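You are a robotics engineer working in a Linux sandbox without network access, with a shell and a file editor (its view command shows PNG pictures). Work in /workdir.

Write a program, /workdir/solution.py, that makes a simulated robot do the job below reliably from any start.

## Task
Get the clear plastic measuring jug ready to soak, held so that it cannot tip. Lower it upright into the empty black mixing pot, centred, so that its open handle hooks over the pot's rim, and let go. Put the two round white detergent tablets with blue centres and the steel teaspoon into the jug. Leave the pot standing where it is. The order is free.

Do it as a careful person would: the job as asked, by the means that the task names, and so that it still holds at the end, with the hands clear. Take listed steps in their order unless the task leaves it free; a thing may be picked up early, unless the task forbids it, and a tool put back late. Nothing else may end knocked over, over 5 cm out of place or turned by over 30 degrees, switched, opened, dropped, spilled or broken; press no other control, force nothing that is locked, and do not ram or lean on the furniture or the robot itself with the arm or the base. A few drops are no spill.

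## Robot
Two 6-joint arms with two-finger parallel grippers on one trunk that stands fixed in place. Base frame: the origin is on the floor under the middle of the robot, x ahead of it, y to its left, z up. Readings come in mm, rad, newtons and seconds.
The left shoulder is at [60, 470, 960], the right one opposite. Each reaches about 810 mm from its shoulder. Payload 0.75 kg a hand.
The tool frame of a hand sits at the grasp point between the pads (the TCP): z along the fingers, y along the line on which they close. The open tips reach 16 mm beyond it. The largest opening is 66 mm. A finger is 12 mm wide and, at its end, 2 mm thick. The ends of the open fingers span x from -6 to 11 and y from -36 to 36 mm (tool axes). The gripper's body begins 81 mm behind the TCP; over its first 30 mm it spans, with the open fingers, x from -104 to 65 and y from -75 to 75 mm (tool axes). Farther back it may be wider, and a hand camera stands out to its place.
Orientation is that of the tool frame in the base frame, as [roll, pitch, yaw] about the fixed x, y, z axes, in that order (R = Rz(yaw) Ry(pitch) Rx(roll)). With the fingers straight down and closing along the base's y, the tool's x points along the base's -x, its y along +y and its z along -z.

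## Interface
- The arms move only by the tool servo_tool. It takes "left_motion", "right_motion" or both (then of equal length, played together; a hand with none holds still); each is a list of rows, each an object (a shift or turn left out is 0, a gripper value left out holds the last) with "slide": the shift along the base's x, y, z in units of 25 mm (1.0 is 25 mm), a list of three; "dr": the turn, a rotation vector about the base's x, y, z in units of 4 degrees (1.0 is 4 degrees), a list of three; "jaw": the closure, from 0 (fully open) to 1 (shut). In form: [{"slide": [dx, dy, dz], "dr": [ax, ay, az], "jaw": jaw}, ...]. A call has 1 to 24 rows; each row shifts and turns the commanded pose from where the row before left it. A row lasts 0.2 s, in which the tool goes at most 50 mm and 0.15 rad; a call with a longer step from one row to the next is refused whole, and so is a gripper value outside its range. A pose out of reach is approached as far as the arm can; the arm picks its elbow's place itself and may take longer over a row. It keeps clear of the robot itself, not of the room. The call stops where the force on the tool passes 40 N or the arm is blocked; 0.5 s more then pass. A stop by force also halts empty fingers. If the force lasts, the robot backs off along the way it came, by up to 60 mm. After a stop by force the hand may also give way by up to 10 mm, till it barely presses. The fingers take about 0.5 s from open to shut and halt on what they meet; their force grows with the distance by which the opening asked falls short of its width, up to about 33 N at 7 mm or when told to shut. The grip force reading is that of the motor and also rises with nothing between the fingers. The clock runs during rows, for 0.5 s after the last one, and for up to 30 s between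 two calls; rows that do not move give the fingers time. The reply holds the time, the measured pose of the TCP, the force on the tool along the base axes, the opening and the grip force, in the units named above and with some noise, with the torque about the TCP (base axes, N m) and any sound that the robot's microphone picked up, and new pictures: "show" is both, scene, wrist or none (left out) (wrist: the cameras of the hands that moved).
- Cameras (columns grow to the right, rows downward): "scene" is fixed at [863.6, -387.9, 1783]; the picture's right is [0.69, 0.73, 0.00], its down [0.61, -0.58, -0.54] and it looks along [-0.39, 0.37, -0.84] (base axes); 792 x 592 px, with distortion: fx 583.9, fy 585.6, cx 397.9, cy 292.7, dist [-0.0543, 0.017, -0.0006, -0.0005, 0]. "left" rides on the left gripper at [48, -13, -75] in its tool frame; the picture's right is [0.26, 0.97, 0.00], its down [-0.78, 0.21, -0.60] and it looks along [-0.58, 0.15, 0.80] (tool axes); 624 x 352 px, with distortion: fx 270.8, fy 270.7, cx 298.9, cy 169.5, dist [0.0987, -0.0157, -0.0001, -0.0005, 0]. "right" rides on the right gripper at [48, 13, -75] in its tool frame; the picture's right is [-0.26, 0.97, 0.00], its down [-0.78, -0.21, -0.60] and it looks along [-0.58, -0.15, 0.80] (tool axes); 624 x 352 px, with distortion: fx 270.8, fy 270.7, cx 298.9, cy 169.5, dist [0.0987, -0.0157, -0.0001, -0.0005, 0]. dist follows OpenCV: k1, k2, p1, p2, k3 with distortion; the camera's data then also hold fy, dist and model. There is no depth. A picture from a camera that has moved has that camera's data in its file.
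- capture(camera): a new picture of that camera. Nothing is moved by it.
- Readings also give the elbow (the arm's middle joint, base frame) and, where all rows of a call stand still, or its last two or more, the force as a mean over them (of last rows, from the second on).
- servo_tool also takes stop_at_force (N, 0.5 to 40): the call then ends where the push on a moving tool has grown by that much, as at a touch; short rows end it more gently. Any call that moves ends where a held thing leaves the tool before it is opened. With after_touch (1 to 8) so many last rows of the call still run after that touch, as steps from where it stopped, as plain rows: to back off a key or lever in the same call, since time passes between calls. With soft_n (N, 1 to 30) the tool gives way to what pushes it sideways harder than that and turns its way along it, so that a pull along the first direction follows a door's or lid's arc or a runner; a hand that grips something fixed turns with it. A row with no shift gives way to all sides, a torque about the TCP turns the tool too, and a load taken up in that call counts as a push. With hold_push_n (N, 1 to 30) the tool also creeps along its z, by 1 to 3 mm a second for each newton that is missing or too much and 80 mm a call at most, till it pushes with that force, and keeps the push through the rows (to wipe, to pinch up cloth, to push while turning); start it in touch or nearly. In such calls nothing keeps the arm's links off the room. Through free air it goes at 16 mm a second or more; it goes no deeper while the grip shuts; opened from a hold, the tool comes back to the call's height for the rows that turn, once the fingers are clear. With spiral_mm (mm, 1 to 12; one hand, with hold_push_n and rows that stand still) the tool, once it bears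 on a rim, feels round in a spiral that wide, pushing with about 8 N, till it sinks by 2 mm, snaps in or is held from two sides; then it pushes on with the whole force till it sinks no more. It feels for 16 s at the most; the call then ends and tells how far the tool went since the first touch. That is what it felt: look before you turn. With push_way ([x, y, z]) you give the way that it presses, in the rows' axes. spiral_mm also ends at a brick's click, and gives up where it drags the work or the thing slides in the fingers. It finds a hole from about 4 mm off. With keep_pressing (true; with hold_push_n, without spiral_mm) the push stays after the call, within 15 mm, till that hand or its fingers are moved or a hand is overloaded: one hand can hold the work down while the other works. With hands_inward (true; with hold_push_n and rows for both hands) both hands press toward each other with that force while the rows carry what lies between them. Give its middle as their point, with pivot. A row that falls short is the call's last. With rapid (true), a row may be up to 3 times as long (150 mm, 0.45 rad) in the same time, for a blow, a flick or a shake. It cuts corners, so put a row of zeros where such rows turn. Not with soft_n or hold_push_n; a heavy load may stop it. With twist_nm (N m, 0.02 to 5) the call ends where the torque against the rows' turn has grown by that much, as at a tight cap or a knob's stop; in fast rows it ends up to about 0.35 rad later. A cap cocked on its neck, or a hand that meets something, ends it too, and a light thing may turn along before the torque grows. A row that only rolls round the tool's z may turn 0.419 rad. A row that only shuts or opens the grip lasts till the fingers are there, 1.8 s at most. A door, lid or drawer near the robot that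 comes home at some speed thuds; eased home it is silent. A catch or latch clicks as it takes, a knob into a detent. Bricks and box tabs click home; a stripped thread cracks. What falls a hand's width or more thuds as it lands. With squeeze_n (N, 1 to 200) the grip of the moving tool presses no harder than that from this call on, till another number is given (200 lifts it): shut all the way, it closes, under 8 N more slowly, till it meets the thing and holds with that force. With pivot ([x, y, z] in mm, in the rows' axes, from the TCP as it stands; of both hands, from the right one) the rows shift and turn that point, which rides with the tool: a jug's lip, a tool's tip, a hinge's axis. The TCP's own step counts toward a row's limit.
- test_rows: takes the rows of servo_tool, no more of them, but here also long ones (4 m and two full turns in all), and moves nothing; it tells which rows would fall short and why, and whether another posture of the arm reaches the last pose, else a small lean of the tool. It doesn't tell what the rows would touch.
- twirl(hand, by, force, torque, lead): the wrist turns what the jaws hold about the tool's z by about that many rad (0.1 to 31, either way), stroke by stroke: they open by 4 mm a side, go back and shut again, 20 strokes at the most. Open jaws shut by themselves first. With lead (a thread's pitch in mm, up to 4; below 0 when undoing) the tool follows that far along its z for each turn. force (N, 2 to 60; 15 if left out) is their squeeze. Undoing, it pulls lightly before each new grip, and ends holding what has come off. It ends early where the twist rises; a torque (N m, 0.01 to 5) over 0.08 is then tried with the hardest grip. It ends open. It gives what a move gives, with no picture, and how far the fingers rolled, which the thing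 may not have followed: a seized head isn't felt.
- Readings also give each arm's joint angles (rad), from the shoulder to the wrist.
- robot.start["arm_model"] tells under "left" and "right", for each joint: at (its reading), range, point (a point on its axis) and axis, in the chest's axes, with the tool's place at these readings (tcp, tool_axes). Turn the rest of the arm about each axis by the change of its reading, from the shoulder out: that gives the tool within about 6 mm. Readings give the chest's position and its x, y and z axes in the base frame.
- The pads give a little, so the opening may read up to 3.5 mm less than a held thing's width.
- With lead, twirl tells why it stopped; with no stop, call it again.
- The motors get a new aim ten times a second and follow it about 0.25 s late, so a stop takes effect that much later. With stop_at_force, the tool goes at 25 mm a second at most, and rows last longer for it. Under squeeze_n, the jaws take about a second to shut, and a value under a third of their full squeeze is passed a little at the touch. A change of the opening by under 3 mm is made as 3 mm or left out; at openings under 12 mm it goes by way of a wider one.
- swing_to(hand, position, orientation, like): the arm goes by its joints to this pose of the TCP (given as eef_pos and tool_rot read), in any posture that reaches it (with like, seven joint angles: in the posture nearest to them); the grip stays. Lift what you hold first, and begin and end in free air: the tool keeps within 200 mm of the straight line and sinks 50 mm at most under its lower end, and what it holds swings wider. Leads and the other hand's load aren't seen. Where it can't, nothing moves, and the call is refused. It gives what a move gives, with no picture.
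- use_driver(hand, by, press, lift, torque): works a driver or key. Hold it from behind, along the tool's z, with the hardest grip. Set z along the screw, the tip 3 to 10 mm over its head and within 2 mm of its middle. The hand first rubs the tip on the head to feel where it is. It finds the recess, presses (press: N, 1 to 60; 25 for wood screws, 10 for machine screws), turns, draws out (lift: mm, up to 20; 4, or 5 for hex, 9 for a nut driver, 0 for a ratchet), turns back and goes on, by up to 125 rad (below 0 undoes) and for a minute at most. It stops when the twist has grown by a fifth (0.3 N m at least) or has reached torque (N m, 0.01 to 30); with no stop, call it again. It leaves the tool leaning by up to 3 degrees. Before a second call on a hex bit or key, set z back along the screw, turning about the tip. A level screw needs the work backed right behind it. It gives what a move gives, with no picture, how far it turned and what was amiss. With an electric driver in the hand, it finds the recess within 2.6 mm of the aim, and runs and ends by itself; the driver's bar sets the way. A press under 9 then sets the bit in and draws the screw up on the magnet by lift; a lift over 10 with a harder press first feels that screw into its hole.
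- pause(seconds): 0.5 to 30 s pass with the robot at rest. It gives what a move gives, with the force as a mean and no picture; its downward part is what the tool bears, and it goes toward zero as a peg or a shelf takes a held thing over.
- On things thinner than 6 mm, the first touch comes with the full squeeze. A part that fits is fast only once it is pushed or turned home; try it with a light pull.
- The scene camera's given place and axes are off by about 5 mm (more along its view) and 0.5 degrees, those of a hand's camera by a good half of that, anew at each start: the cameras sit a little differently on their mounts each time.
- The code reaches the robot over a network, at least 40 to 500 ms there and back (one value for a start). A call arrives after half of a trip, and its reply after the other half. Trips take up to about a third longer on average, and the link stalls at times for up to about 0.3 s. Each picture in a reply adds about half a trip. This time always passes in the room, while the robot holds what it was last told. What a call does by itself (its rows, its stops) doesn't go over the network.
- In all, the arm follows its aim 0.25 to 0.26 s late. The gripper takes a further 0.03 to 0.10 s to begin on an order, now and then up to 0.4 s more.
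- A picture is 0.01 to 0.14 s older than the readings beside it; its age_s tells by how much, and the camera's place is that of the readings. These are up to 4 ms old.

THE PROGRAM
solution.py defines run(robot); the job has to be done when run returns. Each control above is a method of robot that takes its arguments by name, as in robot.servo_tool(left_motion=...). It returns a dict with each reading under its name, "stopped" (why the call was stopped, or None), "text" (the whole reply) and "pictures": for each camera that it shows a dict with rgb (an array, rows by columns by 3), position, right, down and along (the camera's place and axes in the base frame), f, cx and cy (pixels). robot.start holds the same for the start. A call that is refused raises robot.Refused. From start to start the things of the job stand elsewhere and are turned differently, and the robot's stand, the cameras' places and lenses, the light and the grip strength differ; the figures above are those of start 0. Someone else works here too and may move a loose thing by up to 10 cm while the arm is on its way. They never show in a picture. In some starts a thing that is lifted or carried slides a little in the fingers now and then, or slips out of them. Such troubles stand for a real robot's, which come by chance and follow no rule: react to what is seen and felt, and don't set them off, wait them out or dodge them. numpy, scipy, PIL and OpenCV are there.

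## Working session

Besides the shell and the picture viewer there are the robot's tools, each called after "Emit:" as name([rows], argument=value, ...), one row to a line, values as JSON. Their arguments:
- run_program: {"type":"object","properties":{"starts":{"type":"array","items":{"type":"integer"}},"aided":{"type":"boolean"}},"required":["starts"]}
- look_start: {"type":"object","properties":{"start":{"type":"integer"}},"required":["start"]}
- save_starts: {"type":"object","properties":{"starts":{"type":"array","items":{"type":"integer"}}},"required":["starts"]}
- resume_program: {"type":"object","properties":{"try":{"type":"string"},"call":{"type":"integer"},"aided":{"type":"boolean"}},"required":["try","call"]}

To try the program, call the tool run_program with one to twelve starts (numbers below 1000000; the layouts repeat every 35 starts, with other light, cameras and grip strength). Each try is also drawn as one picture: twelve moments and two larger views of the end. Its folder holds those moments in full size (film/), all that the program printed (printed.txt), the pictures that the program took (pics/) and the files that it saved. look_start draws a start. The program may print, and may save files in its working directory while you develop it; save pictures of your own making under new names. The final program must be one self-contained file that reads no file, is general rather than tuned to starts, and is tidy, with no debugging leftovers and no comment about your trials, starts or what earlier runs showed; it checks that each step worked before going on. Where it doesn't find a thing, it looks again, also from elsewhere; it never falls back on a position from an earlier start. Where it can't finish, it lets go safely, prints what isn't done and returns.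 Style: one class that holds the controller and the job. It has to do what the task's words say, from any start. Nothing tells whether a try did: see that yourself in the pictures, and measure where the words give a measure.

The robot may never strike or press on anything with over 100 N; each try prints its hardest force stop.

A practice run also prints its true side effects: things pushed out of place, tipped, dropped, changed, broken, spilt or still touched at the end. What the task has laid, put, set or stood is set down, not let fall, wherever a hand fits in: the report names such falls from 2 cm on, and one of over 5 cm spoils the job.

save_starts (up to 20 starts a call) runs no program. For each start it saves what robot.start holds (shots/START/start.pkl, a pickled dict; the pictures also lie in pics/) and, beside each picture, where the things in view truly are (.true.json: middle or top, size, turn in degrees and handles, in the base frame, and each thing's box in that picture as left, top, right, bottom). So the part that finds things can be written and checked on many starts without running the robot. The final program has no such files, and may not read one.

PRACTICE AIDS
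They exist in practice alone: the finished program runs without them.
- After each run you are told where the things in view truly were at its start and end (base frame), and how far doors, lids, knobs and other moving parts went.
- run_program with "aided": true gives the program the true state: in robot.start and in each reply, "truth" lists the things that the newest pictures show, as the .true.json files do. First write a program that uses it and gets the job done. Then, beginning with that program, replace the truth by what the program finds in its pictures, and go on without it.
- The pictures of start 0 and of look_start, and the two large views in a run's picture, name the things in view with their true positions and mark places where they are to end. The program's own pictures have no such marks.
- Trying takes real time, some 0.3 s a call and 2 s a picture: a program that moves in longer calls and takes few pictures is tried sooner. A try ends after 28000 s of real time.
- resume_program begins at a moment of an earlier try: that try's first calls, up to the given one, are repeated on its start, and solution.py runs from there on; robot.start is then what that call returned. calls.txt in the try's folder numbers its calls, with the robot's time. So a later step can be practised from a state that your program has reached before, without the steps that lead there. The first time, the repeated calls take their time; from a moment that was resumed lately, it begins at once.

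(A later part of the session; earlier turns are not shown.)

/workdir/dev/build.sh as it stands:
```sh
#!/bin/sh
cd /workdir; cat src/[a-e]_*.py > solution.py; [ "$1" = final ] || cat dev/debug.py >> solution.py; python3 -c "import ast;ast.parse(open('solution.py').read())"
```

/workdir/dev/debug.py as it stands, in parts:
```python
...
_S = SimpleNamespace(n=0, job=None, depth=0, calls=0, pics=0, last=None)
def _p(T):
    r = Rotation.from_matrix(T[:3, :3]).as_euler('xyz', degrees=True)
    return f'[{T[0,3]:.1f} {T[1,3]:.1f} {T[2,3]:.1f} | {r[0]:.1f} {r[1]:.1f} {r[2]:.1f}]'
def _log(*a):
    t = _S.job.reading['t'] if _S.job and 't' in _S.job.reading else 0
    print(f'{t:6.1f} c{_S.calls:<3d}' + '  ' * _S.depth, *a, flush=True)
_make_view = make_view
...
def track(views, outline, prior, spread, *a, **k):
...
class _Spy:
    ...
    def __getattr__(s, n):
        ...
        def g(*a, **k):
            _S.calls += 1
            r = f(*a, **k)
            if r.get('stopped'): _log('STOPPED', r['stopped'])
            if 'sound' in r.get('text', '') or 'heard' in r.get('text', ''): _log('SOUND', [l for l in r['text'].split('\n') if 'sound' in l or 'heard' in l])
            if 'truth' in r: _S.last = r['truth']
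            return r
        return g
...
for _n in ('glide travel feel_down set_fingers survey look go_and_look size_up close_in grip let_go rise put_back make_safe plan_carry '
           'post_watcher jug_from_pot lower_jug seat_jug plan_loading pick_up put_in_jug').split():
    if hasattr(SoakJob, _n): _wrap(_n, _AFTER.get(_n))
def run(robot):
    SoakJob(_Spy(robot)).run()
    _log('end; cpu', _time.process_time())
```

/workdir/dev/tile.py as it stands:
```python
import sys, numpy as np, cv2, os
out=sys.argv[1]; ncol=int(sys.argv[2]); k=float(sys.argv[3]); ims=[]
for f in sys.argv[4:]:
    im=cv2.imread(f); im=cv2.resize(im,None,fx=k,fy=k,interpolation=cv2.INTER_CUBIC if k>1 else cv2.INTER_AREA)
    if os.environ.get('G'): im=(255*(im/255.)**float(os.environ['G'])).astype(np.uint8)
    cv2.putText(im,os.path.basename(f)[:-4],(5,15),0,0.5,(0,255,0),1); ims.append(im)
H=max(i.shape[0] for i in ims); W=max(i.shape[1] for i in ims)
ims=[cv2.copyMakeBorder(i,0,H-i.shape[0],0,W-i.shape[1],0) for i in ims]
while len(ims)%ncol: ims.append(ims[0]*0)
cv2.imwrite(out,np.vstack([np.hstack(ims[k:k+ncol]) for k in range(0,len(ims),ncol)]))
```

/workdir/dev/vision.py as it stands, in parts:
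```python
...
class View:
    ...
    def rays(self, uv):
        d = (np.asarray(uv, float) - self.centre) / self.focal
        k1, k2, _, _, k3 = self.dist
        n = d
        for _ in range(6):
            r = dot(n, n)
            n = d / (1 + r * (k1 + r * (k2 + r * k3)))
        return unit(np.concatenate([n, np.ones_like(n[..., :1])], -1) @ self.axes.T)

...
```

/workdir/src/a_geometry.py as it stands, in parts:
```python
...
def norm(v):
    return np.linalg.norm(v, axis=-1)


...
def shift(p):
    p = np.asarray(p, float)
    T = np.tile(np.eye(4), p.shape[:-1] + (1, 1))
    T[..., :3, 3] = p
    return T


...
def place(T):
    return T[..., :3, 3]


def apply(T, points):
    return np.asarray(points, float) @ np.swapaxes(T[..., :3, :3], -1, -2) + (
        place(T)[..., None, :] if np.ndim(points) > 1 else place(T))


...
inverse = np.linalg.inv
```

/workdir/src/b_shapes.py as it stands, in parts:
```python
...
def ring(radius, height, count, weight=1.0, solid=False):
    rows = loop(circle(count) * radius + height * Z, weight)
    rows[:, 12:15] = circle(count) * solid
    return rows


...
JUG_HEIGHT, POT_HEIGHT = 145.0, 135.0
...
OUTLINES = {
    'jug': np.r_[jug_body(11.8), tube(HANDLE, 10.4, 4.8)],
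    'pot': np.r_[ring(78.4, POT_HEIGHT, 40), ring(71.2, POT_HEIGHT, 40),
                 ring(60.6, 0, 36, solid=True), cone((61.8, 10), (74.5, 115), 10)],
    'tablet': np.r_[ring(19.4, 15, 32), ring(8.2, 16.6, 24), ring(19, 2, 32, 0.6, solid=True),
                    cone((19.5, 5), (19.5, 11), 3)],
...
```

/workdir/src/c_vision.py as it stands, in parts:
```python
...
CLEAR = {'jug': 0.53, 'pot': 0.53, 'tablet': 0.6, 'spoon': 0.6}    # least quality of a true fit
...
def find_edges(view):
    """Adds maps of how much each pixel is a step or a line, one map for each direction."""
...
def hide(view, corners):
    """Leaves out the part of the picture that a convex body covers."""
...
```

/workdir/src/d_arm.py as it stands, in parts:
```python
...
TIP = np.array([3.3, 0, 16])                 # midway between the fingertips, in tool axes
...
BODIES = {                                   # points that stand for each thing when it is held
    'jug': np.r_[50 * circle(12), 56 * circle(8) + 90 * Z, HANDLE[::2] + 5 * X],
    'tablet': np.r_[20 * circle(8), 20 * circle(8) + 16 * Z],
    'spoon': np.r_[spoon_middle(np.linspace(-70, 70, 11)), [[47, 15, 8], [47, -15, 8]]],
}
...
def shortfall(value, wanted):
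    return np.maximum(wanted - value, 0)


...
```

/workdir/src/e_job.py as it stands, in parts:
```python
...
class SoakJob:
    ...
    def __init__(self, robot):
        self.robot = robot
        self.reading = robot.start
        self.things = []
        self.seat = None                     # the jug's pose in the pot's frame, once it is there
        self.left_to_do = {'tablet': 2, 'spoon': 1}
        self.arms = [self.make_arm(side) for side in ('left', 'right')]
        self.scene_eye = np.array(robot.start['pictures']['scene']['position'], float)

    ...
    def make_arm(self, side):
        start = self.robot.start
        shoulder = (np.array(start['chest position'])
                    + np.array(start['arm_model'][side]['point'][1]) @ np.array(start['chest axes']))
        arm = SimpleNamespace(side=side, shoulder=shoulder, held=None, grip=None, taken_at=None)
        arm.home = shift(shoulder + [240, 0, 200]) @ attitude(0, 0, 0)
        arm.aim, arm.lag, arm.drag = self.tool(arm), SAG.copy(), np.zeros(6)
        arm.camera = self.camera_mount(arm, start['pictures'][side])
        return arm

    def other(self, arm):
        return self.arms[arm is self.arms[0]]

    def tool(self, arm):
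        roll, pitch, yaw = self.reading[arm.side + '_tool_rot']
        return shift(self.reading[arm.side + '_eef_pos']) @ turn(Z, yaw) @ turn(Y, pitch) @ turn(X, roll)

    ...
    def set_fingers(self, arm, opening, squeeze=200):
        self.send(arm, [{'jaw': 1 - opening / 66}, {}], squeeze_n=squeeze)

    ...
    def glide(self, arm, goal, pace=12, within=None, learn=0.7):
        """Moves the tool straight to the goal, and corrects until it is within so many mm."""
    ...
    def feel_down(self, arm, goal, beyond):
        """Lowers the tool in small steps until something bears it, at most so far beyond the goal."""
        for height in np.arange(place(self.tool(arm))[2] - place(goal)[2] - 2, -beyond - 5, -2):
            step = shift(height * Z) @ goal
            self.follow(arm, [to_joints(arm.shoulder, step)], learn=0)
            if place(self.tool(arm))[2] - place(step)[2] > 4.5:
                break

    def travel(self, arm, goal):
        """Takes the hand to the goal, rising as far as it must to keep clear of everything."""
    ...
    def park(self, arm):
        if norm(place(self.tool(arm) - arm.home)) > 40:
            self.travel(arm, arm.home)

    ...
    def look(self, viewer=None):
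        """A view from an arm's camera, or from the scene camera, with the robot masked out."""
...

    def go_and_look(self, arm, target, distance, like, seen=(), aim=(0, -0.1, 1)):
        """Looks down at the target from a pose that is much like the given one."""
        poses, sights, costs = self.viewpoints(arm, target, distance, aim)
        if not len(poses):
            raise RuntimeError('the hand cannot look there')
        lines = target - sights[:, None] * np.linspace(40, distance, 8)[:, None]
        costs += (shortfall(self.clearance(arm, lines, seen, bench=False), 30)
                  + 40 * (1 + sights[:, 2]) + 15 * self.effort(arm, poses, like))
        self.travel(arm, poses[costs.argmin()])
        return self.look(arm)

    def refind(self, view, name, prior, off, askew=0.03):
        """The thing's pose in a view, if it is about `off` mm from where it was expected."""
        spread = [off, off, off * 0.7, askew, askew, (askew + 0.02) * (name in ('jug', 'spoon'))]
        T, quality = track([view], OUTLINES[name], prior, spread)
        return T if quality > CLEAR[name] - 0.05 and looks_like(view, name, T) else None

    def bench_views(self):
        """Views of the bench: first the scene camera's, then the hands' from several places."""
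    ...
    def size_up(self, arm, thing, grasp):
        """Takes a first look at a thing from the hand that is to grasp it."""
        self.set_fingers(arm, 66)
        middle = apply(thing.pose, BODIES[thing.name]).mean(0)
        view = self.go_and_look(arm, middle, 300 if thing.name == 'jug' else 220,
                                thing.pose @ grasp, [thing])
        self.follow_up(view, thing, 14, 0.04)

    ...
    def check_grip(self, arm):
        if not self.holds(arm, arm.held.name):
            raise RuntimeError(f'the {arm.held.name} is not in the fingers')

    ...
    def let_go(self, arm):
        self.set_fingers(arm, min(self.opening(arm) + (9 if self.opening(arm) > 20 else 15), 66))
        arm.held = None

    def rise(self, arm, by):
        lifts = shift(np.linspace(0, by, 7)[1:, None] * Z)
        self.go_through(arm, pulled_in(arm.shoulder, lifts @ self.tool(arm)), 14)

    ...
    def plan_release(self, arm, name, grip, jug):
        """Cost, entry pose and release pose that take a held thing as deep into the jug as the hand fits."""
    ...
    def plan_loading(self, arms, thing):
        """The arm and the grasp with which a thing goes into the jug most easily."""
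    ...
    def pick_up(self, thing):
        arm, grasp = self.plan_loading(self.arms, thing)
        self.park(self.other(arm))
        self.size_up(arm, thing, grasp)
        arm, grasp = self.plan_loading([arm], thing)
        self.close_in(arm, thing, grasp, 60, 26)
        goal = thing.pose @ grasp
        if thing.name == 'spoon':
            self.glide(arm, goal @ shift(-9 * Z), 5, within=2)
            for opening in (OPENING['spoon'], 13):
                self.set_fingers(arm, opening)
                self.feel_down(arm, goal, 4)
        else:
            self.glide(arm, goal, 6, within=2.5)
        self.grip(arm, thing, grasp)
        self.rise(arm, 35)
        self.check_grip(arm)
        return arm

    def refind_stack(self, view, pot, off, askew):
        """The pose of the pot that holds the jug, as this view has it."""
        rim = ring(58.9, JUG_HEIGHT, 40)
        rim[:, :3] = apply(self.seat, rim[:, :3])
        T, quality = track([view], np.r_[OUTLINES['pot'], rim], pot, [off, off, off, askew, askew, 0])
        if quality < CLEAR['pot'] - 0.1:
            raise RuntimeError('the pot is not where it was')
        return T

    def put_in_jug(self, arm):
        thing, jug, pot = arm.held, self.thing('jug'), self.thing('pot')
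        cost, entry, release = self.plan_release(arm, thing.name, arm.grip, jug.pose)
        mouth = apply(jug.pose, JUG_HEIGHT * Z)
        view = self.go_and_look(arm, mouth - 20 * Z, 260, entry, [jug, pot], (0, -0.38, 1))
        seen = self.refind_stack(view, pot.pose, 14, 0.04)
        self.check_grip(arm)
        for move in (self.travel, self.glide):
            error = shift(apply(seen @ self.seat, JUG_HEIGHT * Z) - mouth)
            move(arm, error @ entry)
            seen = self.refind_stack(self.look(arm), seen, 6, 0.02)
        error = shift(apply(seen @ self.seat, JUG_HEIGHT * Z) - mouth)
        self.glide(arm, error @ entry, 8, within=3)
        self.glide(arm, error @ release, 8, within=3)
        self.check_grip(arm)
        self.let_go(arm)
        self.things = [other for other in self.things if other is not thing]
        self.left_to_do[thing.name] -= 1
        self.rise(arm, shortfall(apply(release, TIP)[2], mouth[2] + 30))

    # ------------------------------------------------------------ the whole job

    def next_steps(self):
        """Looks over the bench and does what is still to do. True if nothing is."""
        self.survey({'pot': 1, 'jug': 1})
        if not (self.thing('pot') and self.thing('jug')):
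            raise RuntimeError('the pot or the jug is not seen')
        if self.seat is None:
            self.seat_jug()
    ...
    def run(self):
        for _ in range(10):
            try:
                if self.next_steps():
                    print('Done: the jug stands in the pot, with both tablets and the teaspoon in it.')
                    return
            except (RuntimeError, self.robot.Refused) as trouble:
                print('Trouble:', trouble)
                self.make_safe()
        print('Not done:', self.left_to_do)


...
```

View /workdir/dev/m1.png

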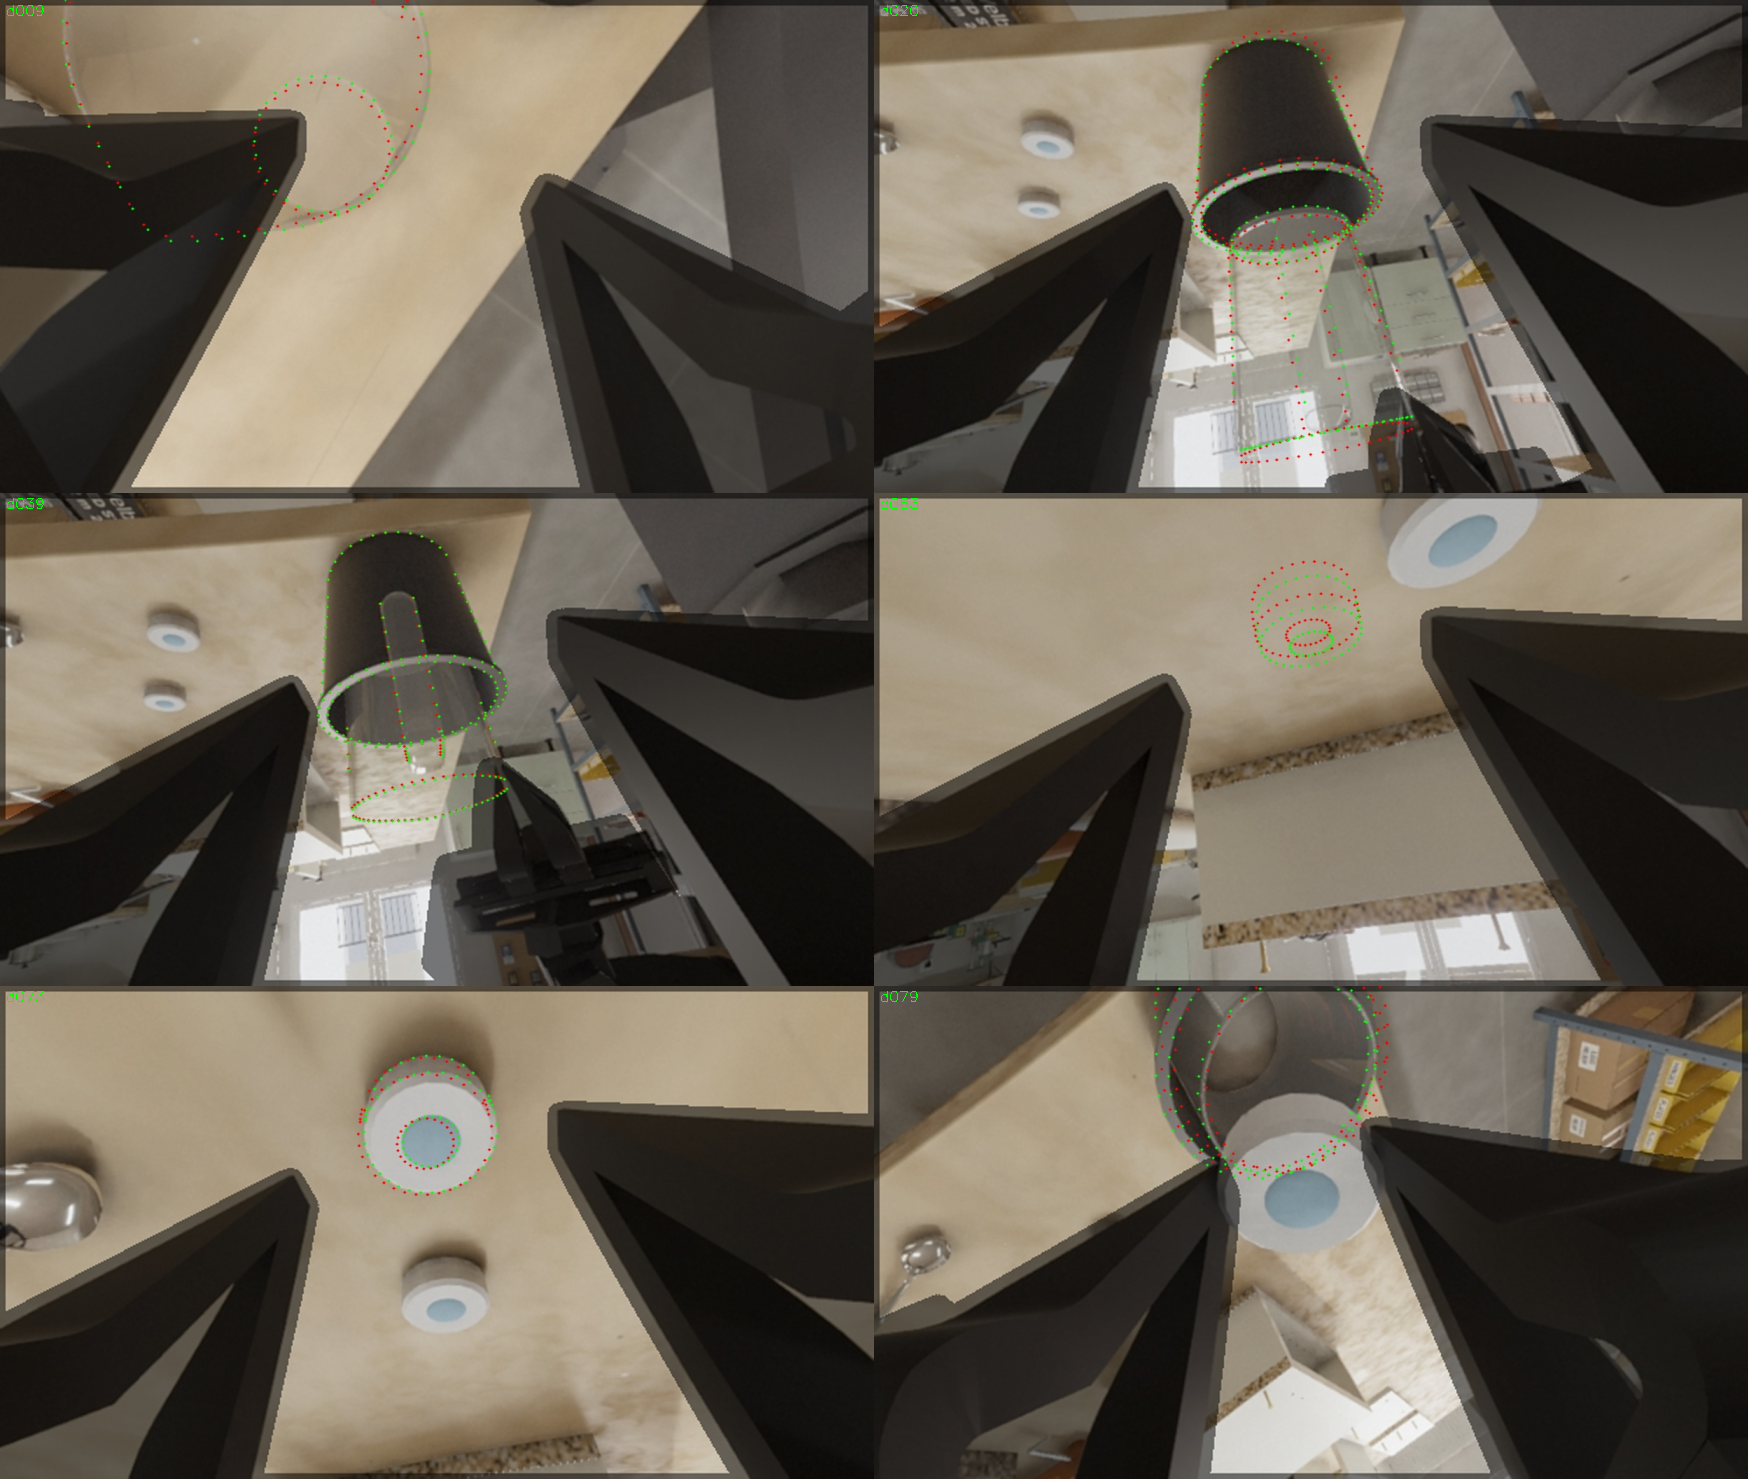

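```bash
cd /workdir; grep "c6[13] .*TRUTH" runs/012_start0/printed.txt | cut -c100-260; python3 - <<'EOF'
import re
s=open('src/e_job.py').read()
a=s.index("    def refind_stack(self"); b=s.index("    # ------------------------------------------------------------ the whole job")
s=s[:a]+'''    def refind_stack(self, arm, view, off, askew):
        """Notes where this arm's camera has the pot that holds the jug."""
        rims = np.r_[OUTLINES['pot'], ring(58.9, JUG_HEIGHT, 60)]
        rims[-60:, :3] = apply(self.seat, rims[-60:, :3])
        T, quality = track([view], rims, arm.pot, [off, off, off, askew, askew, 0])
        if quality < CLEAR['pot'] - 0.13:
            raise RuntimeError('the pot is not where it was')
        arm.pot = T

    def look_into_jug(self, arm, like):
        jug, pot = self.thing('jug'), self.thing('pot')
        self.set_fingers(arm, 66)
        view = self.go_and_look(arm, apply(jug.pose, JUG_HEIGHT * Z), 230, like, [jug, pot], (0, -0.15, 1))
        self.refind_stack(arm, view, 12, 0.03)
        return view

    def look_at_load(self, arm):
        """Sees how the thing lies in the fingers. Gives the view, with the thing masked out."""
        view, name = self.look(arm), arm.held.name
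        T, quality = track([view], OUTLINES[name], self.tool(arm) @ arm.grip, [3, 3, 3, 0.1, 0.1, 0.1])
        if quality > CLEAR[name] - 0.1:
            arm.grip = inverse(self.tool(arm)) @ T
        hide(view, apply(self.tool(arm) @ arm.grip, BODIES[name]))
        return find_edges(view)

    def put_in_jug(self, arm):
        thing, jug = arm.held, self.thing('jug')

        def as_seen(T):
            return shift(apply(arm.pot @ self.seat, JUG_HEIGHT * Z) - apply(jug.pose, JUG_HEIGHT * Z)) @ T

        self.look_at_load(arm)
        cost, entry, release = self.plan_release(arm, thing.name, arm.grip, jug.pose)
        self.travel(arm, as_seen(entry))
        for _ in range(2):
            self.check_grip(arm)
            self.refind_stack(arm, self.look_at_load(arm), 5, 0.015)
            self.glide(arm, as_seen(entry), 8, within=3)
        self.glide(arm, as_seen(release), 8, within=3)
        self.check_grip(arm)
        self.let_go(arm)
        self.things = [other for other in self.things if other is not thing]
        self.left_to_do[thing.name] -= 1
        self.rise(arm, shortfall(apply(release, TIP)[2], place(jug.pose)[2] + JUG_HEIGHT + 30))
        self.look_into_jug(arm, entry)

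'''+s[b:]
s=s.replace('''        self.park(self.other(arm))
        self.size_up(arm, thing, grasp)
        arm, grasp = self.plan_loading([arm], thing)
''','''        self.park(self.other(arm))
        if arm.pot is None:
            arm.pot = self.thing('pot').pose
            self.look_into_jug(arm, self.plan_release(arm, thing.name, inverse(grasp), self.thing('jug').pose)[1])
        self.size_up(arm, thing, grasp)
        arm, grasp = self.plan_loading([arm], thing)
''')
s=s.replace("held=None, grip=None, taken_at=None)","held=None, grip=None, taken_at=None, pot=None)")
s=s.replace('''        self.things = []
        for view in self.bench_views():''','''        self.things = []
        for arm in self.arms:
            arm.pot = None
        for view in self.bench_views():''')
s=s.replace("for _ in range(10):\n            try:","for _ in range(6):\n            try:")
open('src/e_job.py','w').write(s)
d=open('dev/debug.py').read()
d=d.replace("*a, flush=True)","*a, flush=True, file=_LOG)").replace("def _p(T):","_LOG = open('log.txt', 'w')\ndef _p(T):")
d=d.replace("""            if 'sound' in r.get('text', '') or 'heard' in r.get('text', ''): _log('SOUND', [l for l in r['text'].split('\\n') if 'sound' in l or 'heard' in l])
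""","""            odd = [l for l in r.get('text', '').split('\\n') if l.strip() and not l.startswith(('t:', 'left_', 'right_', 'chest', 'truth'))]
            if odd and n != 'capture': _log('TEXT', str(odd)[:300])
""")
d=d.replace("pick_up put_in_jug'","pick_up put_in_jug look_into_jug look_at_load'")
d=d.replace("def run(robot):","_print = print\ndef print(*a, **k):\n    _print(*a, **k)\n    if 'file' not in k: _log('PRINT', *a)\ndef run(robot):")
open('dev/debug.py','w').write(d)
EOF
dev/build.sh
```

```text
125.0 {'tilt': 0}; tablet [643. -92. 868.] yaw 45.0 {'tilt': 0}; tablet [ 519. -119.  868.] yaw -168.0 {'tilt': 0}; teaspoon [ 635. -246.  867.] yaw 149.0 {'tilt
5.0 {'tilt': 0}; tablet [593. -75. 868.] yaw 44.0 {'tilt': 0}; tablet [ 519. -119.  868.] yaw -168.0 {'tilt': 0}; teaspoon [ 635. -246.  867.] yaw 149.0 {'tilt':
```

Emit:
run_program(starts=[0,1], aided=true)

```text
start 0: the program ran to its end; ended at 662 s after 359 calls; force stops 0; side effects: none; picture: runs/013_start0/film.png
truly, at the start (base frame, mm): measuring jug middle [549.0, 142.0, 932.0], turned -129.0 degrees; mixing pot middle [358.0, 16.0, 927.0], turned 127.0 degrees; detergent tablet middle [643.0, -92.0, 868.0], turned 45.0 degrees; detergent tablet middle [519.0, -119.0, 868.0], turned -168.0 degrees; teaspoon middle [635.0, -246.0, 867.0], turned 149.0 degrees
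truly, at the end (base frame, mm): measuring jug middle [350.0, 2.0, 953.0], turned -133.0 degrees; mixing pot middle [362.0, 16.0, 927.0], turned 125.0 degrees; detergent tablet middle [336.0, 3.0, 892.0], turned 99.0 degrees; teaspoon middle [645.0, -243.0, 867.0], turned 151.0 degrees; vice jaw middle [618.0, -457.0, 813.0], slid to -2.0 (shut -2.0, open 55.0); back right carcass screw middle [883.0, -36.0, 1023.0], slid to 0.0 (shut -1.0, open 23.0); front right carcass screw middle [756.0, 91.0, 1023.0], slid to 0.0 (shut -1.0, open 23.0); sealant gun rod middle [982.0, -159.0, 887.0], slid to -0.0 (shut -1.0, open 70.0); vice handle middle [533.0, -542.0, 777.0], turned to 0.0 degrees (shut 0.0, open 4900.0)
truly, parts that move: front right carcass screw slides from -1 (shut) to 23 (open) mm: 0 at the start, 0 to 0 on the way, 0 at the end; back right carcass screw slides from -1 (shut) to 23 (open) mm: 0 at the start, 0 to 0 on the way, 0 at the end; vice jaw slides from -2 (shut) to 55 (open) mm: -2 at the start, -2 to -2 on the way, -2 at the end; vice handle turns from 0 (shut) to 4900 (open) degrees: 0 at the start, 0 to 0 on the way, 0 at the end; sealant gun rod slides from -1 (shut) to 70 (open) mm: -0 at the start, -0 to -0 on the way, -0 at the end
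Trouble: the pot is not where it was
Trouble: the pot is not where it was
Trouble: the pot is not where it was
Trouble: the pot is not where it was
Trouble: the pot is not where it was
Not done: {'tablet': 0, 'spoon': 1}

start 1: the program ran to its end; ended at 483 s after 283 calls; force stops 0; side effects: none; picture: runs/013_start1/film.png
truly, at the start (base frame, mm): measuring jug middle [525.0, 89.0, 932.0], turned 136.0 degrees; mixing pot middle [351.0, -61.0, 927.0], turned 6.0 degrees; detergent tablet middle [643.0, -233.0, 868.0], turned 45.0 degrees; detergent tablet middle [575.0, -206.0, 868.0], turned -127.0 degrees; teaspoon middle [721.0, -269.0, 867.0], turned 63.0 degrees
truly, at the end (base frame, mm): measuring jug middle [340.0, -49.0, 953.0], turned 132.0 degrees; mixing pot middle [352.0, -62.0, 927.0], turned 5.0 degrees; detergent tablet middle [647.0, -218.0, 868.0], turned 52.0 degrees; teaspoon middle [721.0, -269.0, 867.0], turned 63.0 degrees; front right carcass screw middle [756.0, -51.0, 1023.0], slid to 0.0 (shut -1.0, open 23.0); back right carcass screw middle [883.0, -178.0, 1023.0], slid to 0.0 (shut -1.0, open 23.0); sealant gun rod middle [982.0, -300.0, 887.0], slid to -0.0 (shut -1.0, open 70.0); carcass side middle [940.0, 7.0, 1001.0], turned 45.0 degrees; narrow carcass middle [940.0, 7.0, 926.0], turned 45.0 degrees
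truly, parts that move: front right carcass screw slides from -1 (shut) to 23 (open) mm: 0 at the start, 0 to 0 on the way, 0 at the end; back right carcass screw slides from -1 (shut) to 23 (open) mm: 0 at the start, 0 to 0 on the way, 0 at the end; sealant gun rod slides from -1 (shut) to 70 (open) mm: -0 at the start, -0 to -0 on the way, -0 at the end
Trouble: the pot is not where it was
Trouble: the pot is not where it was
Trouble: the pot is not where it was
Trouble: the pot is not where it was
Trouble: the pot is not where it was
Not done: {'tablet': 1, 'spoon': 1}
```

```bash
cd /workdir/runs; grep -h "TEXT" 013_start0/log.txt | cut -c1-260 | sort -k3 | uniq -f2 | head -5; grep  "track o196\|PRINT\|track spoon" 013_start0/log.txt | cut -c1-150 | head -40; echo; grep  "track o196\|PRINT" 013_start1/log.txt | cut -c1-150 | head -14
```

```text
  12.6 c6           TEXT ["left joints allow a turn about the tool's z of: [4.538, -1.396]"]
 114.9 c68          TEXT ["right joints allow a turn about the tool's z of: [2.443, -3.491]"]
 165.3 c93          TEXT ["right joints allow a turn about the tool's z of: [2.618, -3.316]"]
 170.7 c96          TEXT ["right joints allow a turn about the tool's z of: [2.618, -3.491]"]
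 121.5 c71          TEXT ["right joints allow a turn about the tool's z of: [3.316, -2.793]"]
 119.1 c69      track o196 d069 q=0.51 [370.6 16.3 858.5 | -0.9 -1.7 0.0] moved [ 7.8 -3.6 -1.2] [-0.9 -1.7  0. ]
 148.0 c83    track o196 d083 q=0.45 [368.4 19.0 857.9 | -0.9 -1.3 0.0] moved [-2.3  2.7 -0.6] [-0.   0.4 -0. ]
 151.3 c85    track o196 d085 q=0.49 [368.3 18.5 857.4 | -0.8 -1.2 0.0] moved [-0.  -0.5 -0.5] [ 0.1  0.2 -0. ]
 167.6 c94      track o196 d094 q=0.49 [371.7 16.6 858.7 | -0.9 -2.1 0.0] moved [ 3.3 -1.9  1.3] [-0.1 -0.9 -0. ]
 199.7 c109   track o196 d109 q=0.43 [368.9 17.9 857.8 | -0.8 -2.2 0.0] moved [-2.8  1.2 -0.9] [ 0.1 -0.1 -0. ]
 202.9 c111   track o196 d111 q=0.48 [368.7 18.0 857.9 | -0.7 -2.4 0.0] moved [-0.2  0.1  0.1] [ 0.1 -0.2  0. ]
 216.5 c118     track o196 d118 q=0.43 [371.9 14.2 857.3 | -1.5 -2.0 0.0] moved [ 3.2 -3.7 -0.6] [-0.8  0.3 -0. ]
 223.9 c121     track spoon d121 q=0.70 [641.2 -243.3 864.3 | 0.1 1.6 149.5] moved [ 9.8 -1.4  4.7] [-0.9 -1.3  1. ]
 227.4 c123     track spoon d123 q=0.75 [637.7 -240.0 867.0 | -0.2 1.6 150.5] moved [-3.5  3.3  2.7] [ 0.3 -0.1  1. ]
 230.3 c125     track spoon d125 q=0.73 [636.6 -239.0 865.4 | -0.3 1.8 150.7] moved [-1.2  1.  -1.6] [-0.1 -0.2  0.2]
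 251.4 c141     track spoon d141 q=0.56 [637.5 -240.1 890.6 | 0.1 0.7 152.5] moved [-0.3 -0.5 -0.3] [0.7 0.9 1.4]
 262.8 c144     track spoon d144 q=0.58 [368.1 25.2 1113.5 | -7.0 -67.8 64.3] moved [-0.2  1.6  0. ] [ 0.6 -1.1  0.5]
 262.8 c144   track o196 d144 q=0.34 [370.6 17.1 858.2 | -1.5 -2.0 0.0] moved [-1.3  2.8  0.9] [-0.   0.1  0. ]
 262.8 c144 PRINT Trouble: the pot is not where it was
 307.1 c165     track o196 d165 q=0.43 [371.8 14.3 856.9 | -1.3 -1.8 0.0] moved [ 9.  -5.7 -3. ] [-1.3 -1.8 -0. ]
 314.1 c168     track spoon d168 q=0.70 [641.8 -241.8 864.9 | -0.0 1.3 149.8] moved [ 8.8 -0.8  5.1] [-0.6 -1.1  1.4]
 317.4 c170     track spoon d170 q=0.74 [638.7 -238.3 866.7 | -0.4 1.3 150.4] moved [-3.1  3.5  1.8] [ 0.3 -0.2  0.6]
 320.3 c172     track spoon d172 q=0.72 [638.0 -238.4 865.0 | -0.4 1.6 150.6] moved [-0.7 -0.1 -1.7] [-0.1 -0.2  0.2]
 343.3 c189     track spoon d189 q=0.56 [637.5 -240.1 890.9 | -0.1 0.9 152.2] moved [-0.2 -0.5 -0.2] [0.7 0.7 1.3]
 354.9 c192     track spoon d192 q=0.48 [370.0 21.2 1119.2 | -0.1 -66.0 57.3] moved [ 0.3 -1.1  0.1] [-0.1  2.4 -0.3]
 354.9 c192   track o196 d192 q=0.29 [370.6 16.8 858.1 | -1.2 -1.9 0.0] moved [-1.2  2.5  1.1] [ 0.1 -0.1  0. ]
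 354.9 c192 PRINT Trouble: the pot is not where it was
 398.2 c213     track o196 d213 q=0.43 [371.6 14.2 857.3 | -1.3 -1.8 0.0] moved [ 8.8 -5.8 -2.3] [-1.3 -1.8 -0. ]
 405.2 c216     track spoon d216 q=0.74 [642.3 -242.7 865.8 | 0.4 0.9 149.3] moved [ 8.1 -1.1  6.6] [-0.8 -0.5  2.1]
 408.5 c218     track spoon d218 q=0.73 [640.0 -240.2 865.2 | 0.6 1.1 149.7] moved [-2.2  2.5 -0.6] [-0.2 -0.1  0.3]
 414.8 c223     track spoon d223 q=0.73 [638.6 -239.1 863.5 | 0.6 1.3 149.8] moved [-1.4  1.1 -1.6] [-0.1 -0.2  0.2]
 440.9 c243     track spoon d243 q=0.55 [637.6 -240.0 893.3 | 1.0 -0.1 150.7] moved [-0.4 -0.5 -0.3] [0.9 1.  1.2]
 452.3 c246     track spoon d246 q=0.58 [368.8 24.2 1113.4 | 0.3 -67.8 57.7] moved [ 1.  -0.4 -0.1] [1.3 1.6 0.5]
 452.3 c246   track o196 d246 q=0.36 [369.8 17.2 857.8 | -1.3 -1.8 0.0] moved [-1.8  2.9  0.5] [ 0. -0. -0.]
 452.3 c246 PRINT Trouble: the pot is not where it was
 496.3 c267     track o196 d267 q=0.43 [372.4 16.3 856.0 | -0.5 -1.9 0.0] moved [ 9.6 -3.8 -3.8] [-0.5 -1.9  0. ]
 503.4 c270     track spoon d270 q=0.74 [644.5 -241.0 865.6 | 0.6 1.1 149.9] moved [ 8.1 -1.3  6.3] [-1.1 -0.6  2.1]
 506.5 c272     track spoon d272 q=0.75 [642.3 -238.1 867.0 | 0.7 1.2 150.3] moved [-2.1  2.8  1.5] [-0.1 -0.   0.4]
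 509.5 c274     track spoon d274 q=0.71 [640.5 -237.5 864.8 | 0.8 1.4 150.4] moved [-1.8  0.7 -2.2] [-0.2 -0.2  0. ]
 531.3 c291     track spoon d291 q=0.62 [639.6 -234.6 891.9 | 1.5 -1.2 150.0] moved [-0.2  0.7 -1.2] [ 0.7  2.9 -0.8]
 542.9 c294     track spoon d294 q=0.52 [369.7 22.2 1117.8 | -2.1 -66.4 58.3] moved [-1.4 -1.2  0.1] [-3.   0.5 -1.1]
 542.9 c294   track o196 d294 q=0.32 [370.8 18.3 857.6 | -0.4 -2.1 0.0] moved [-1.6  2.   1.6] [ 0.1 -0.3  0. ]
 542.9 c294 PRINT Trouble: the pot is not where it was
 586.3 c315     track o196 d315 q=0.43 [371.6 14.5 857.0 | -1.2 -1.8 0.0] moved [ 8.8 -5.5 -2.8] [-1.2 -1.8  0. ]
 593.6 c318     track spoon d318 q=0.69 [651.1 -234.3 846.1 | 1.6 0.4 151.4] moved [  7.2   6.3 -13.7] [-1.6  0.4 -0.7]

 110.7 c77      track o196 d077 q=0.51 [339.9 -60.0 863.3 | 0.8 1.9 0.0] moved [-11.1   8.7   4.7] [0.8 1.9 0. ]
 137.6 c92    track o196 d092 q=0.44 [338.2 -56.8 861.8 | 1.0 1.8 0.0] moved [-1.7  3.2 -1.5] [ 0.2 -0.1  0. ]
 140.3 c94    track o196 d094 q=0.42 [339.0 -57.1 860.6 | 1.2 1.8 0.0] moved [ 0.8 -0.3 -1.1] [ 0.1 -0.   0. ]
 153.2 c101     track o196 d101 q=0.52 [338.6 -57.3 862.1 | 1.7 2.3 0.0] moved [-0.5 -0.2  1.4] [ 0.5  0.5 -0. ]
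 187.0 c122   track o196 d122 q=0.38 [339.2 -57.9 861.7 | 1.6 2.4 0.0] moved [ 0.6 -0.6 -0.3] [-0.1  0.1 -0. ]
 187.0 c122 PRINT Trouble: the pot is not where it was
 222.5 c141     track o196 d141 q=0.46 [346.5 -61.0 865.5 | -0.8 0.1 -0.0] moved [-4.5  7.8  6.8] [-0.8  0.1  0. ]
 251.3 c156   track o196 d156 q=0.39 [343.1 -62.0 861.4 | -0.8 0.1 -0.0] moved [-3.4 -1.1 -4. ] [-0.   0.1  0. ]
 251.3 c156 PRINT Trouble: the pot is not where it was
 288.9 c177     track o196 d177 q=0.46 [346.6 -61.3 865.8 | -0.9 0.0 -0.0] moved [-4.4  7.3  7.4] [-0.9  0.   0. ]
 319.1 c193   track o196 d193 q=0.40 [343.7 -62.5 862.4 | -1.0 -0.1 -0.0] moved [-2.8 -1.2 -3.4] [-0.  -0.2 -0. ]
 319.1 c193 PRINT Trouble: the pot is not where it was
 355.4 c212     track o196 d212 q=0.46 [346.3 -55.5 863.1 | 1.4 0.3 0.0] moved [-4.7 13.1  4.6] [ 1.4  0.3 -0. ]
 384.6 c228   track o196 d228 q=0.40 [343.0 -58.5 861.2 | 1.2 0.2 0.0] moved [-3.2 -3.  -1.9] [-0.2 -0.1  0. ]
```

```bash
cd /workdir/runs/013_start0; python3 ../../dev/tile.py ../../dev/m1.png 2 0.6 d069.jpg d085.jpg d118.jpg d125.jpg d141.jpg d144.jpg d318.jpg ../013_start1/d122.jpg; sed -n '/c125 /,/c144 /p' log.txt | grep -v "TRUTH\|TEXT" | cut -c1-170 | head -30; sed -n '/c318 /,/c345 /p' log.txt | grep "track\|PRINT" | cut -c1-170
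```

```text
 230.3 c125     track spoon d125 q=0.73 [636.6 -239.0 865.4 | -0.3 1.8 150.7] moved [-1.2  1.  -1.6] [-0.1 -0.2  0.2]
 230.3 c125     > set_fingers right 26.0
 232.9 c126       width 25.6 grip 0.1
 232.9 c126   > glide right [621.0 -230.4 886.1 | -179.7 -36.8 -29.5] 5
 235.0 c127     at [ 0.1 -0.7 -0.7] [-0.1 -0.2 -0. ] lag [ -1.  -19.1  -2.1 -16.1  -6.4   9.2] F [-9.  -5.7  2.2] w 25.6
 235.0 c127   > set_fingers right 26.0
 236.4 c128     width 25.6 grip 0.0
 236.4 c128   > feel_down right [625.8 -233.0 878.9 | -179.7 -36.8 -29.5] 4
 242.9 c134     at [ 0.9 -0.4 -0.8] [-0.3 -0.6  0.5] lag [ -1.  -19.1  -2.1 -16.1  -6.4   9.2] F [-13.6  -6.2   9.4] w 26.2
 242.9 c134   > set_fingers right 13
 244.4 c135     width 14.4 grip 3.8
 244.4 c135   > feel_down right [625.8 -233.0 878.9 | -179.7 -36.8 -29.5] 4
 248.0 c138     at [ 1.3 -1.3 -0.8] [ 0.2 -0.4 -0.2] lag [ -1.  -19.1  -2.1 -16.1  -6.4   9.2] F [ 1.   1.9 10.1] w 13.8
 248.0 c138   > grip right spoon [11.9 -0.0 13.9 | 180.0 -35.0 180.0]
 248.0 c138     > set_fingers right 0 200
 249.5 c139       width 5.1 grip 33.1
 249.5 c139   > rise right 35
 251.4 c140 > put_in_jug right
 251.4 c140   > look_at_load right
 251.4 c140     > look right
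 251.4 c141     track spoon d141 q=0.56 [637.5 -240.1 890.6 | 0.1 0.7 152.5] moved [-0.3 -0.5 -0.3] [0.7 0.9 1.4]
 251.4 c141   > travel right [362.1 16.7 1130.5 | -180.0 30.0 -121.8]
 262.8 c143     at [ 2.2  0.  -0.3] [ 0.3 -0.9 -1.2] lag [ -4.3 -25.2 -10.6  -4.9   5.6   0.9] F [15.5 26.3 14. ] w 5.1
 262.8 c143   > look_at_load right
 262.8 c143     > look right
 593.6 c318     track spoon d318 q=0.69 [651.1 -234.3 846.1 | 1.6 0.4 151.4] moved [  7.2   6.3 -13.7] [-1.6  0.4 -0.7]
 597.1 c320     track spoon d320 q=0.65 [645.2 -231.8 853.7 | 1.6 -0.2 148.7] moved [-5.9  2.5  7.6] [ 0.3  0.5 -2.7]
 600.9 c323     track spoon d323 q=0.72 [643.3 -230.6 854.3 | 1.6 -0.3 148.8] moved [-1.9  1.1  0.6] [0.  0.1 0.1]
 624.8 c342     track spoon d342 q=0.60 [639.3 -228.7 877.8 | 3.8 -5.0 149.3] moved [-0.4  1.  -1.6] [0.2 3.9 0.5]
```

View /workdir/dev/m1.png

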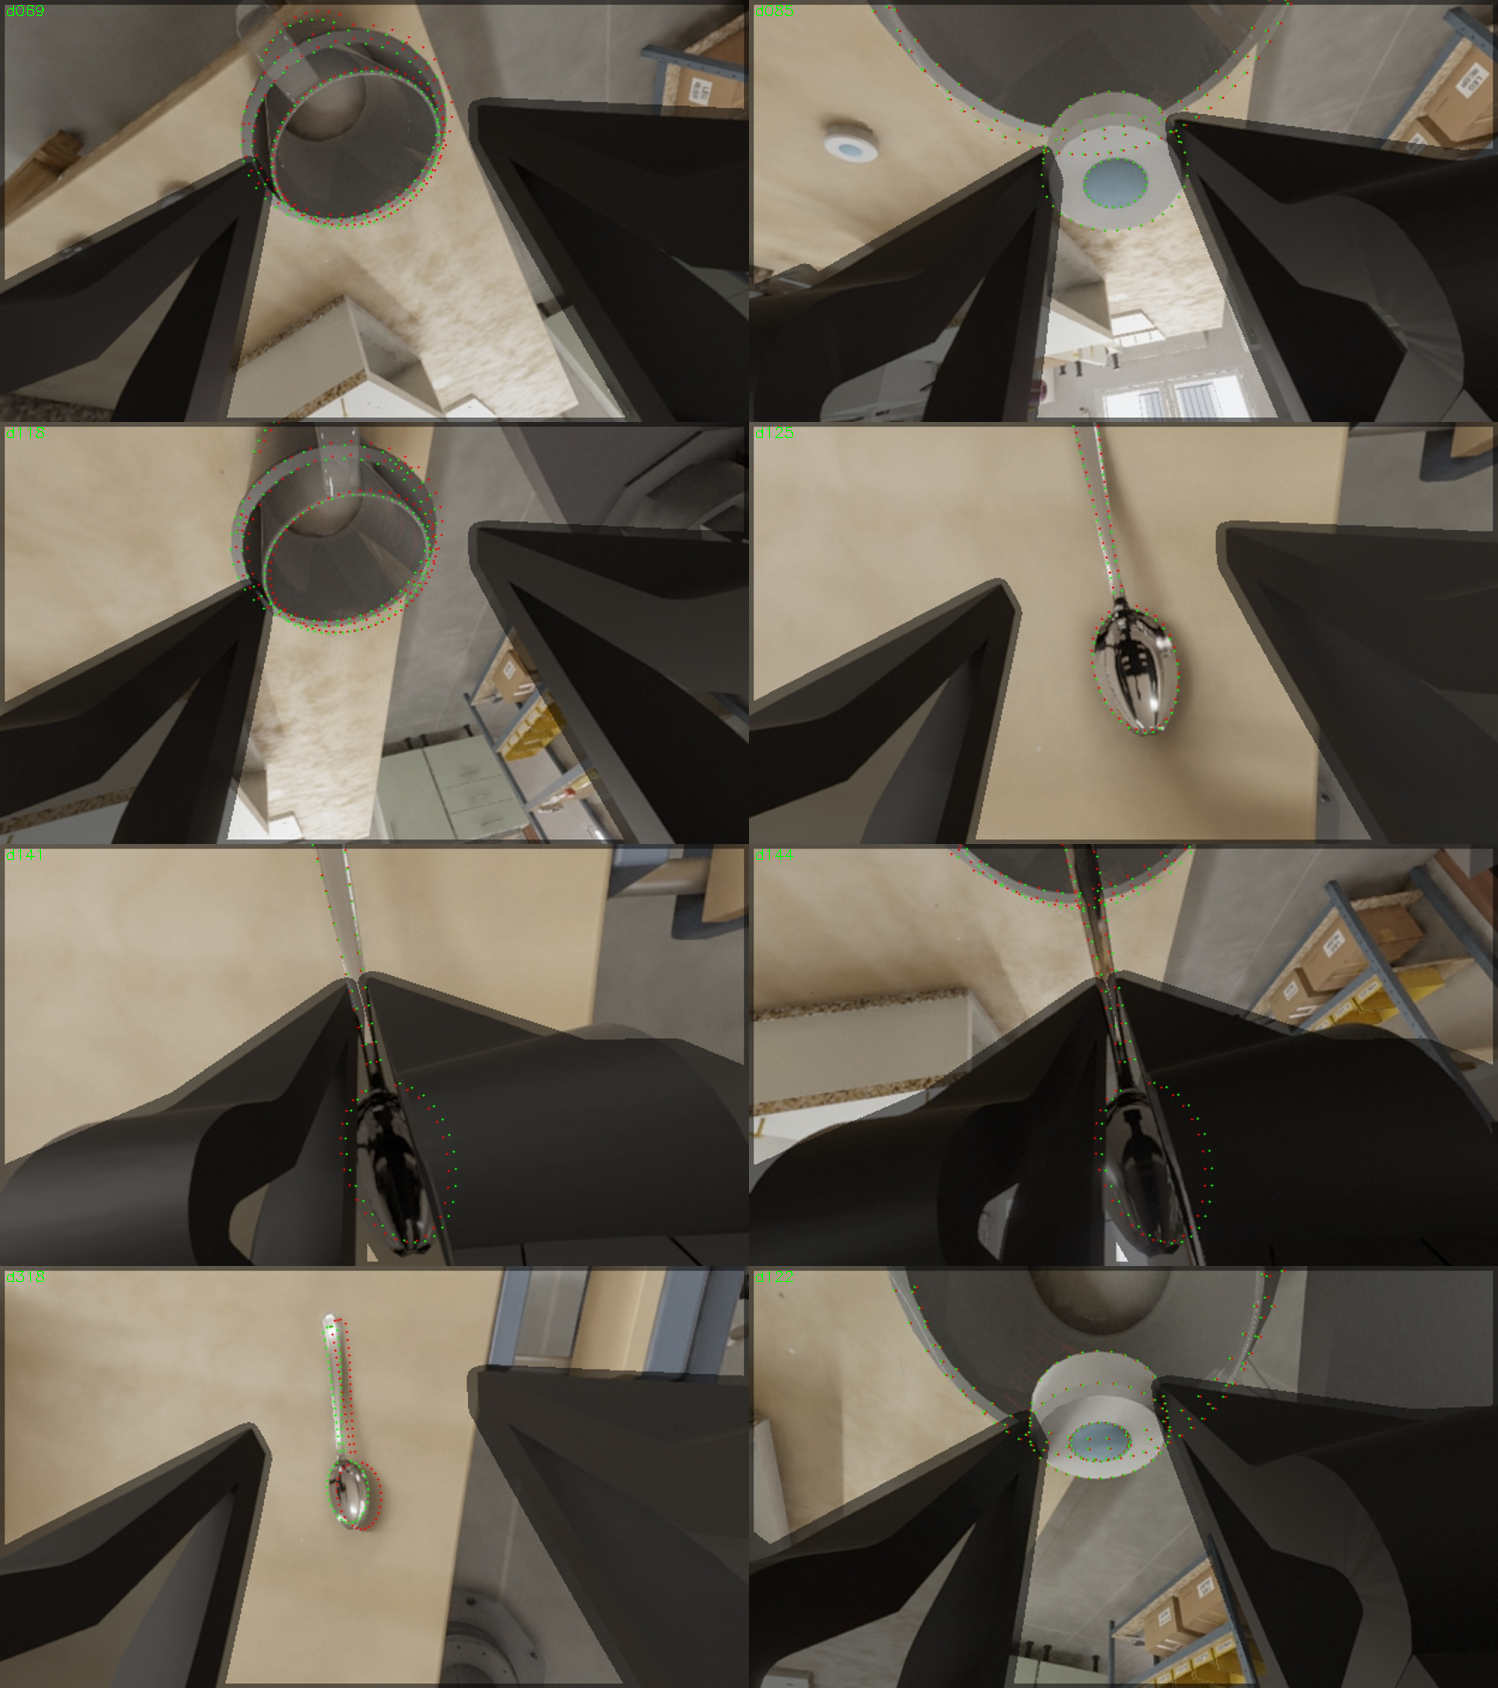

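```bash
cd /workdir; python3 - <<'EOF'
s=open('src/e_job.py').read()
a=s.index("    def refind_stack(self"); b=s.index("    def look_at_load")
s=s[:a]+'''    def refind_stack(self, view, pot, off, askew):
        """The pose in a view of the pot that holds the jug, from their rims, and how sure it is."""
        rims = np.r_[ring(78.4, POT_HEIGHT, 60), ring(71.2, POT_HEIGHT, 30), OUTLINES['jug'][:56]]
        rims[90:, :6] = np.c_[apply(self.seat, rims[90:, :3]), rims[90:, 3:6] @ self.seat[:3, :3].T]
        return track([view], rims, pot, [off, off, off, askew, askew, 0])

    def look_into_jug(self, arm):
        jug, pot = self.thing('jug'), self.thing('pot')
        self.set_fingers(arm, 66)
        view = self.go_and_look(arm, apply(jug.pose, JUG_HEIGHT * Z), 200, self.tool(arm), [jug, pot],
                                (0, -0.15, 1), 2000)
        arm.pot, quality = self.refind_stack(view, pot.pose, 12, 0.03)
        if quality < CLEAR['pot'] - 0.13:
            raise RuntimeError('the pot is not where it was')
        return view

'''+s[b:]
s=s.replace("like, seen=(), aim=(0, -0.1, 1)):","like, seen=(), aim=(0, -0.1, 1), steep=40):").replace("+ 40 * (1 + sights[:, 2]) + 15","+ steep * (1 + sights[:, 2]) + 15")
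s=s.replace('''        for _ in range(2):
            self.check_grip(arm)
            self.refind_stack(arm, self.look_at_load(arm), 5, 0.015)
            self.glide(arm, as_seen(entry), 8, within=3)
''','''        self.check_grip(arm)
        close, quality = self.refind_stack(self.look_at_load(arm), arm.pot, 5, 0.015)
        afar = self.refind(self.look(), 'pot', pot.pose, 4, 0.003)
        if quality < CLEAR['pot'] and (afar is None or norm(place(afar - pot.pose)) > 7):
            raise RuntimeError('the pot is not where it was')
        if quality > 0.25:
            arm.pot = close
        self.glide(arm, as_seen(entry), 8, within=3)
''')
s=s.replace("thing, jug = arm.held, self.thing('jug')","thing, jug, pot = arm.held, self.thing('jug'), self.thing('pot')")
s=s.replace("self.look_into_jug(arm, entry)","self.look_into_jug(arm)")
s=s.replace('''            arm.pot = self.thing('pot').pose
            self.look_into_jug(arm, self.plan_release(arm, thing.name, inverse(grasp), self.thing('jug').pose)[1])
''','''            self.look_into_jug(arm)
''')
s=s.replace("self.feel_down(arm, goal, 4)","self.feel_down(arm, goal, 10)")
s=s.replace("for _ in range(6):\n            try:","for _ in range(5):\n            try:")
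open('src/e_job.py','w').write(s)
d=open('dev/debug.py').read()
d=d.replace("'chest', 'truth'))","'chest', 'truth', 'left joints allow', 'right joints allow'))")
open('dev/debug.py','w').write(d)
EOF
dev/build.sh
```

```text
(no output)
```

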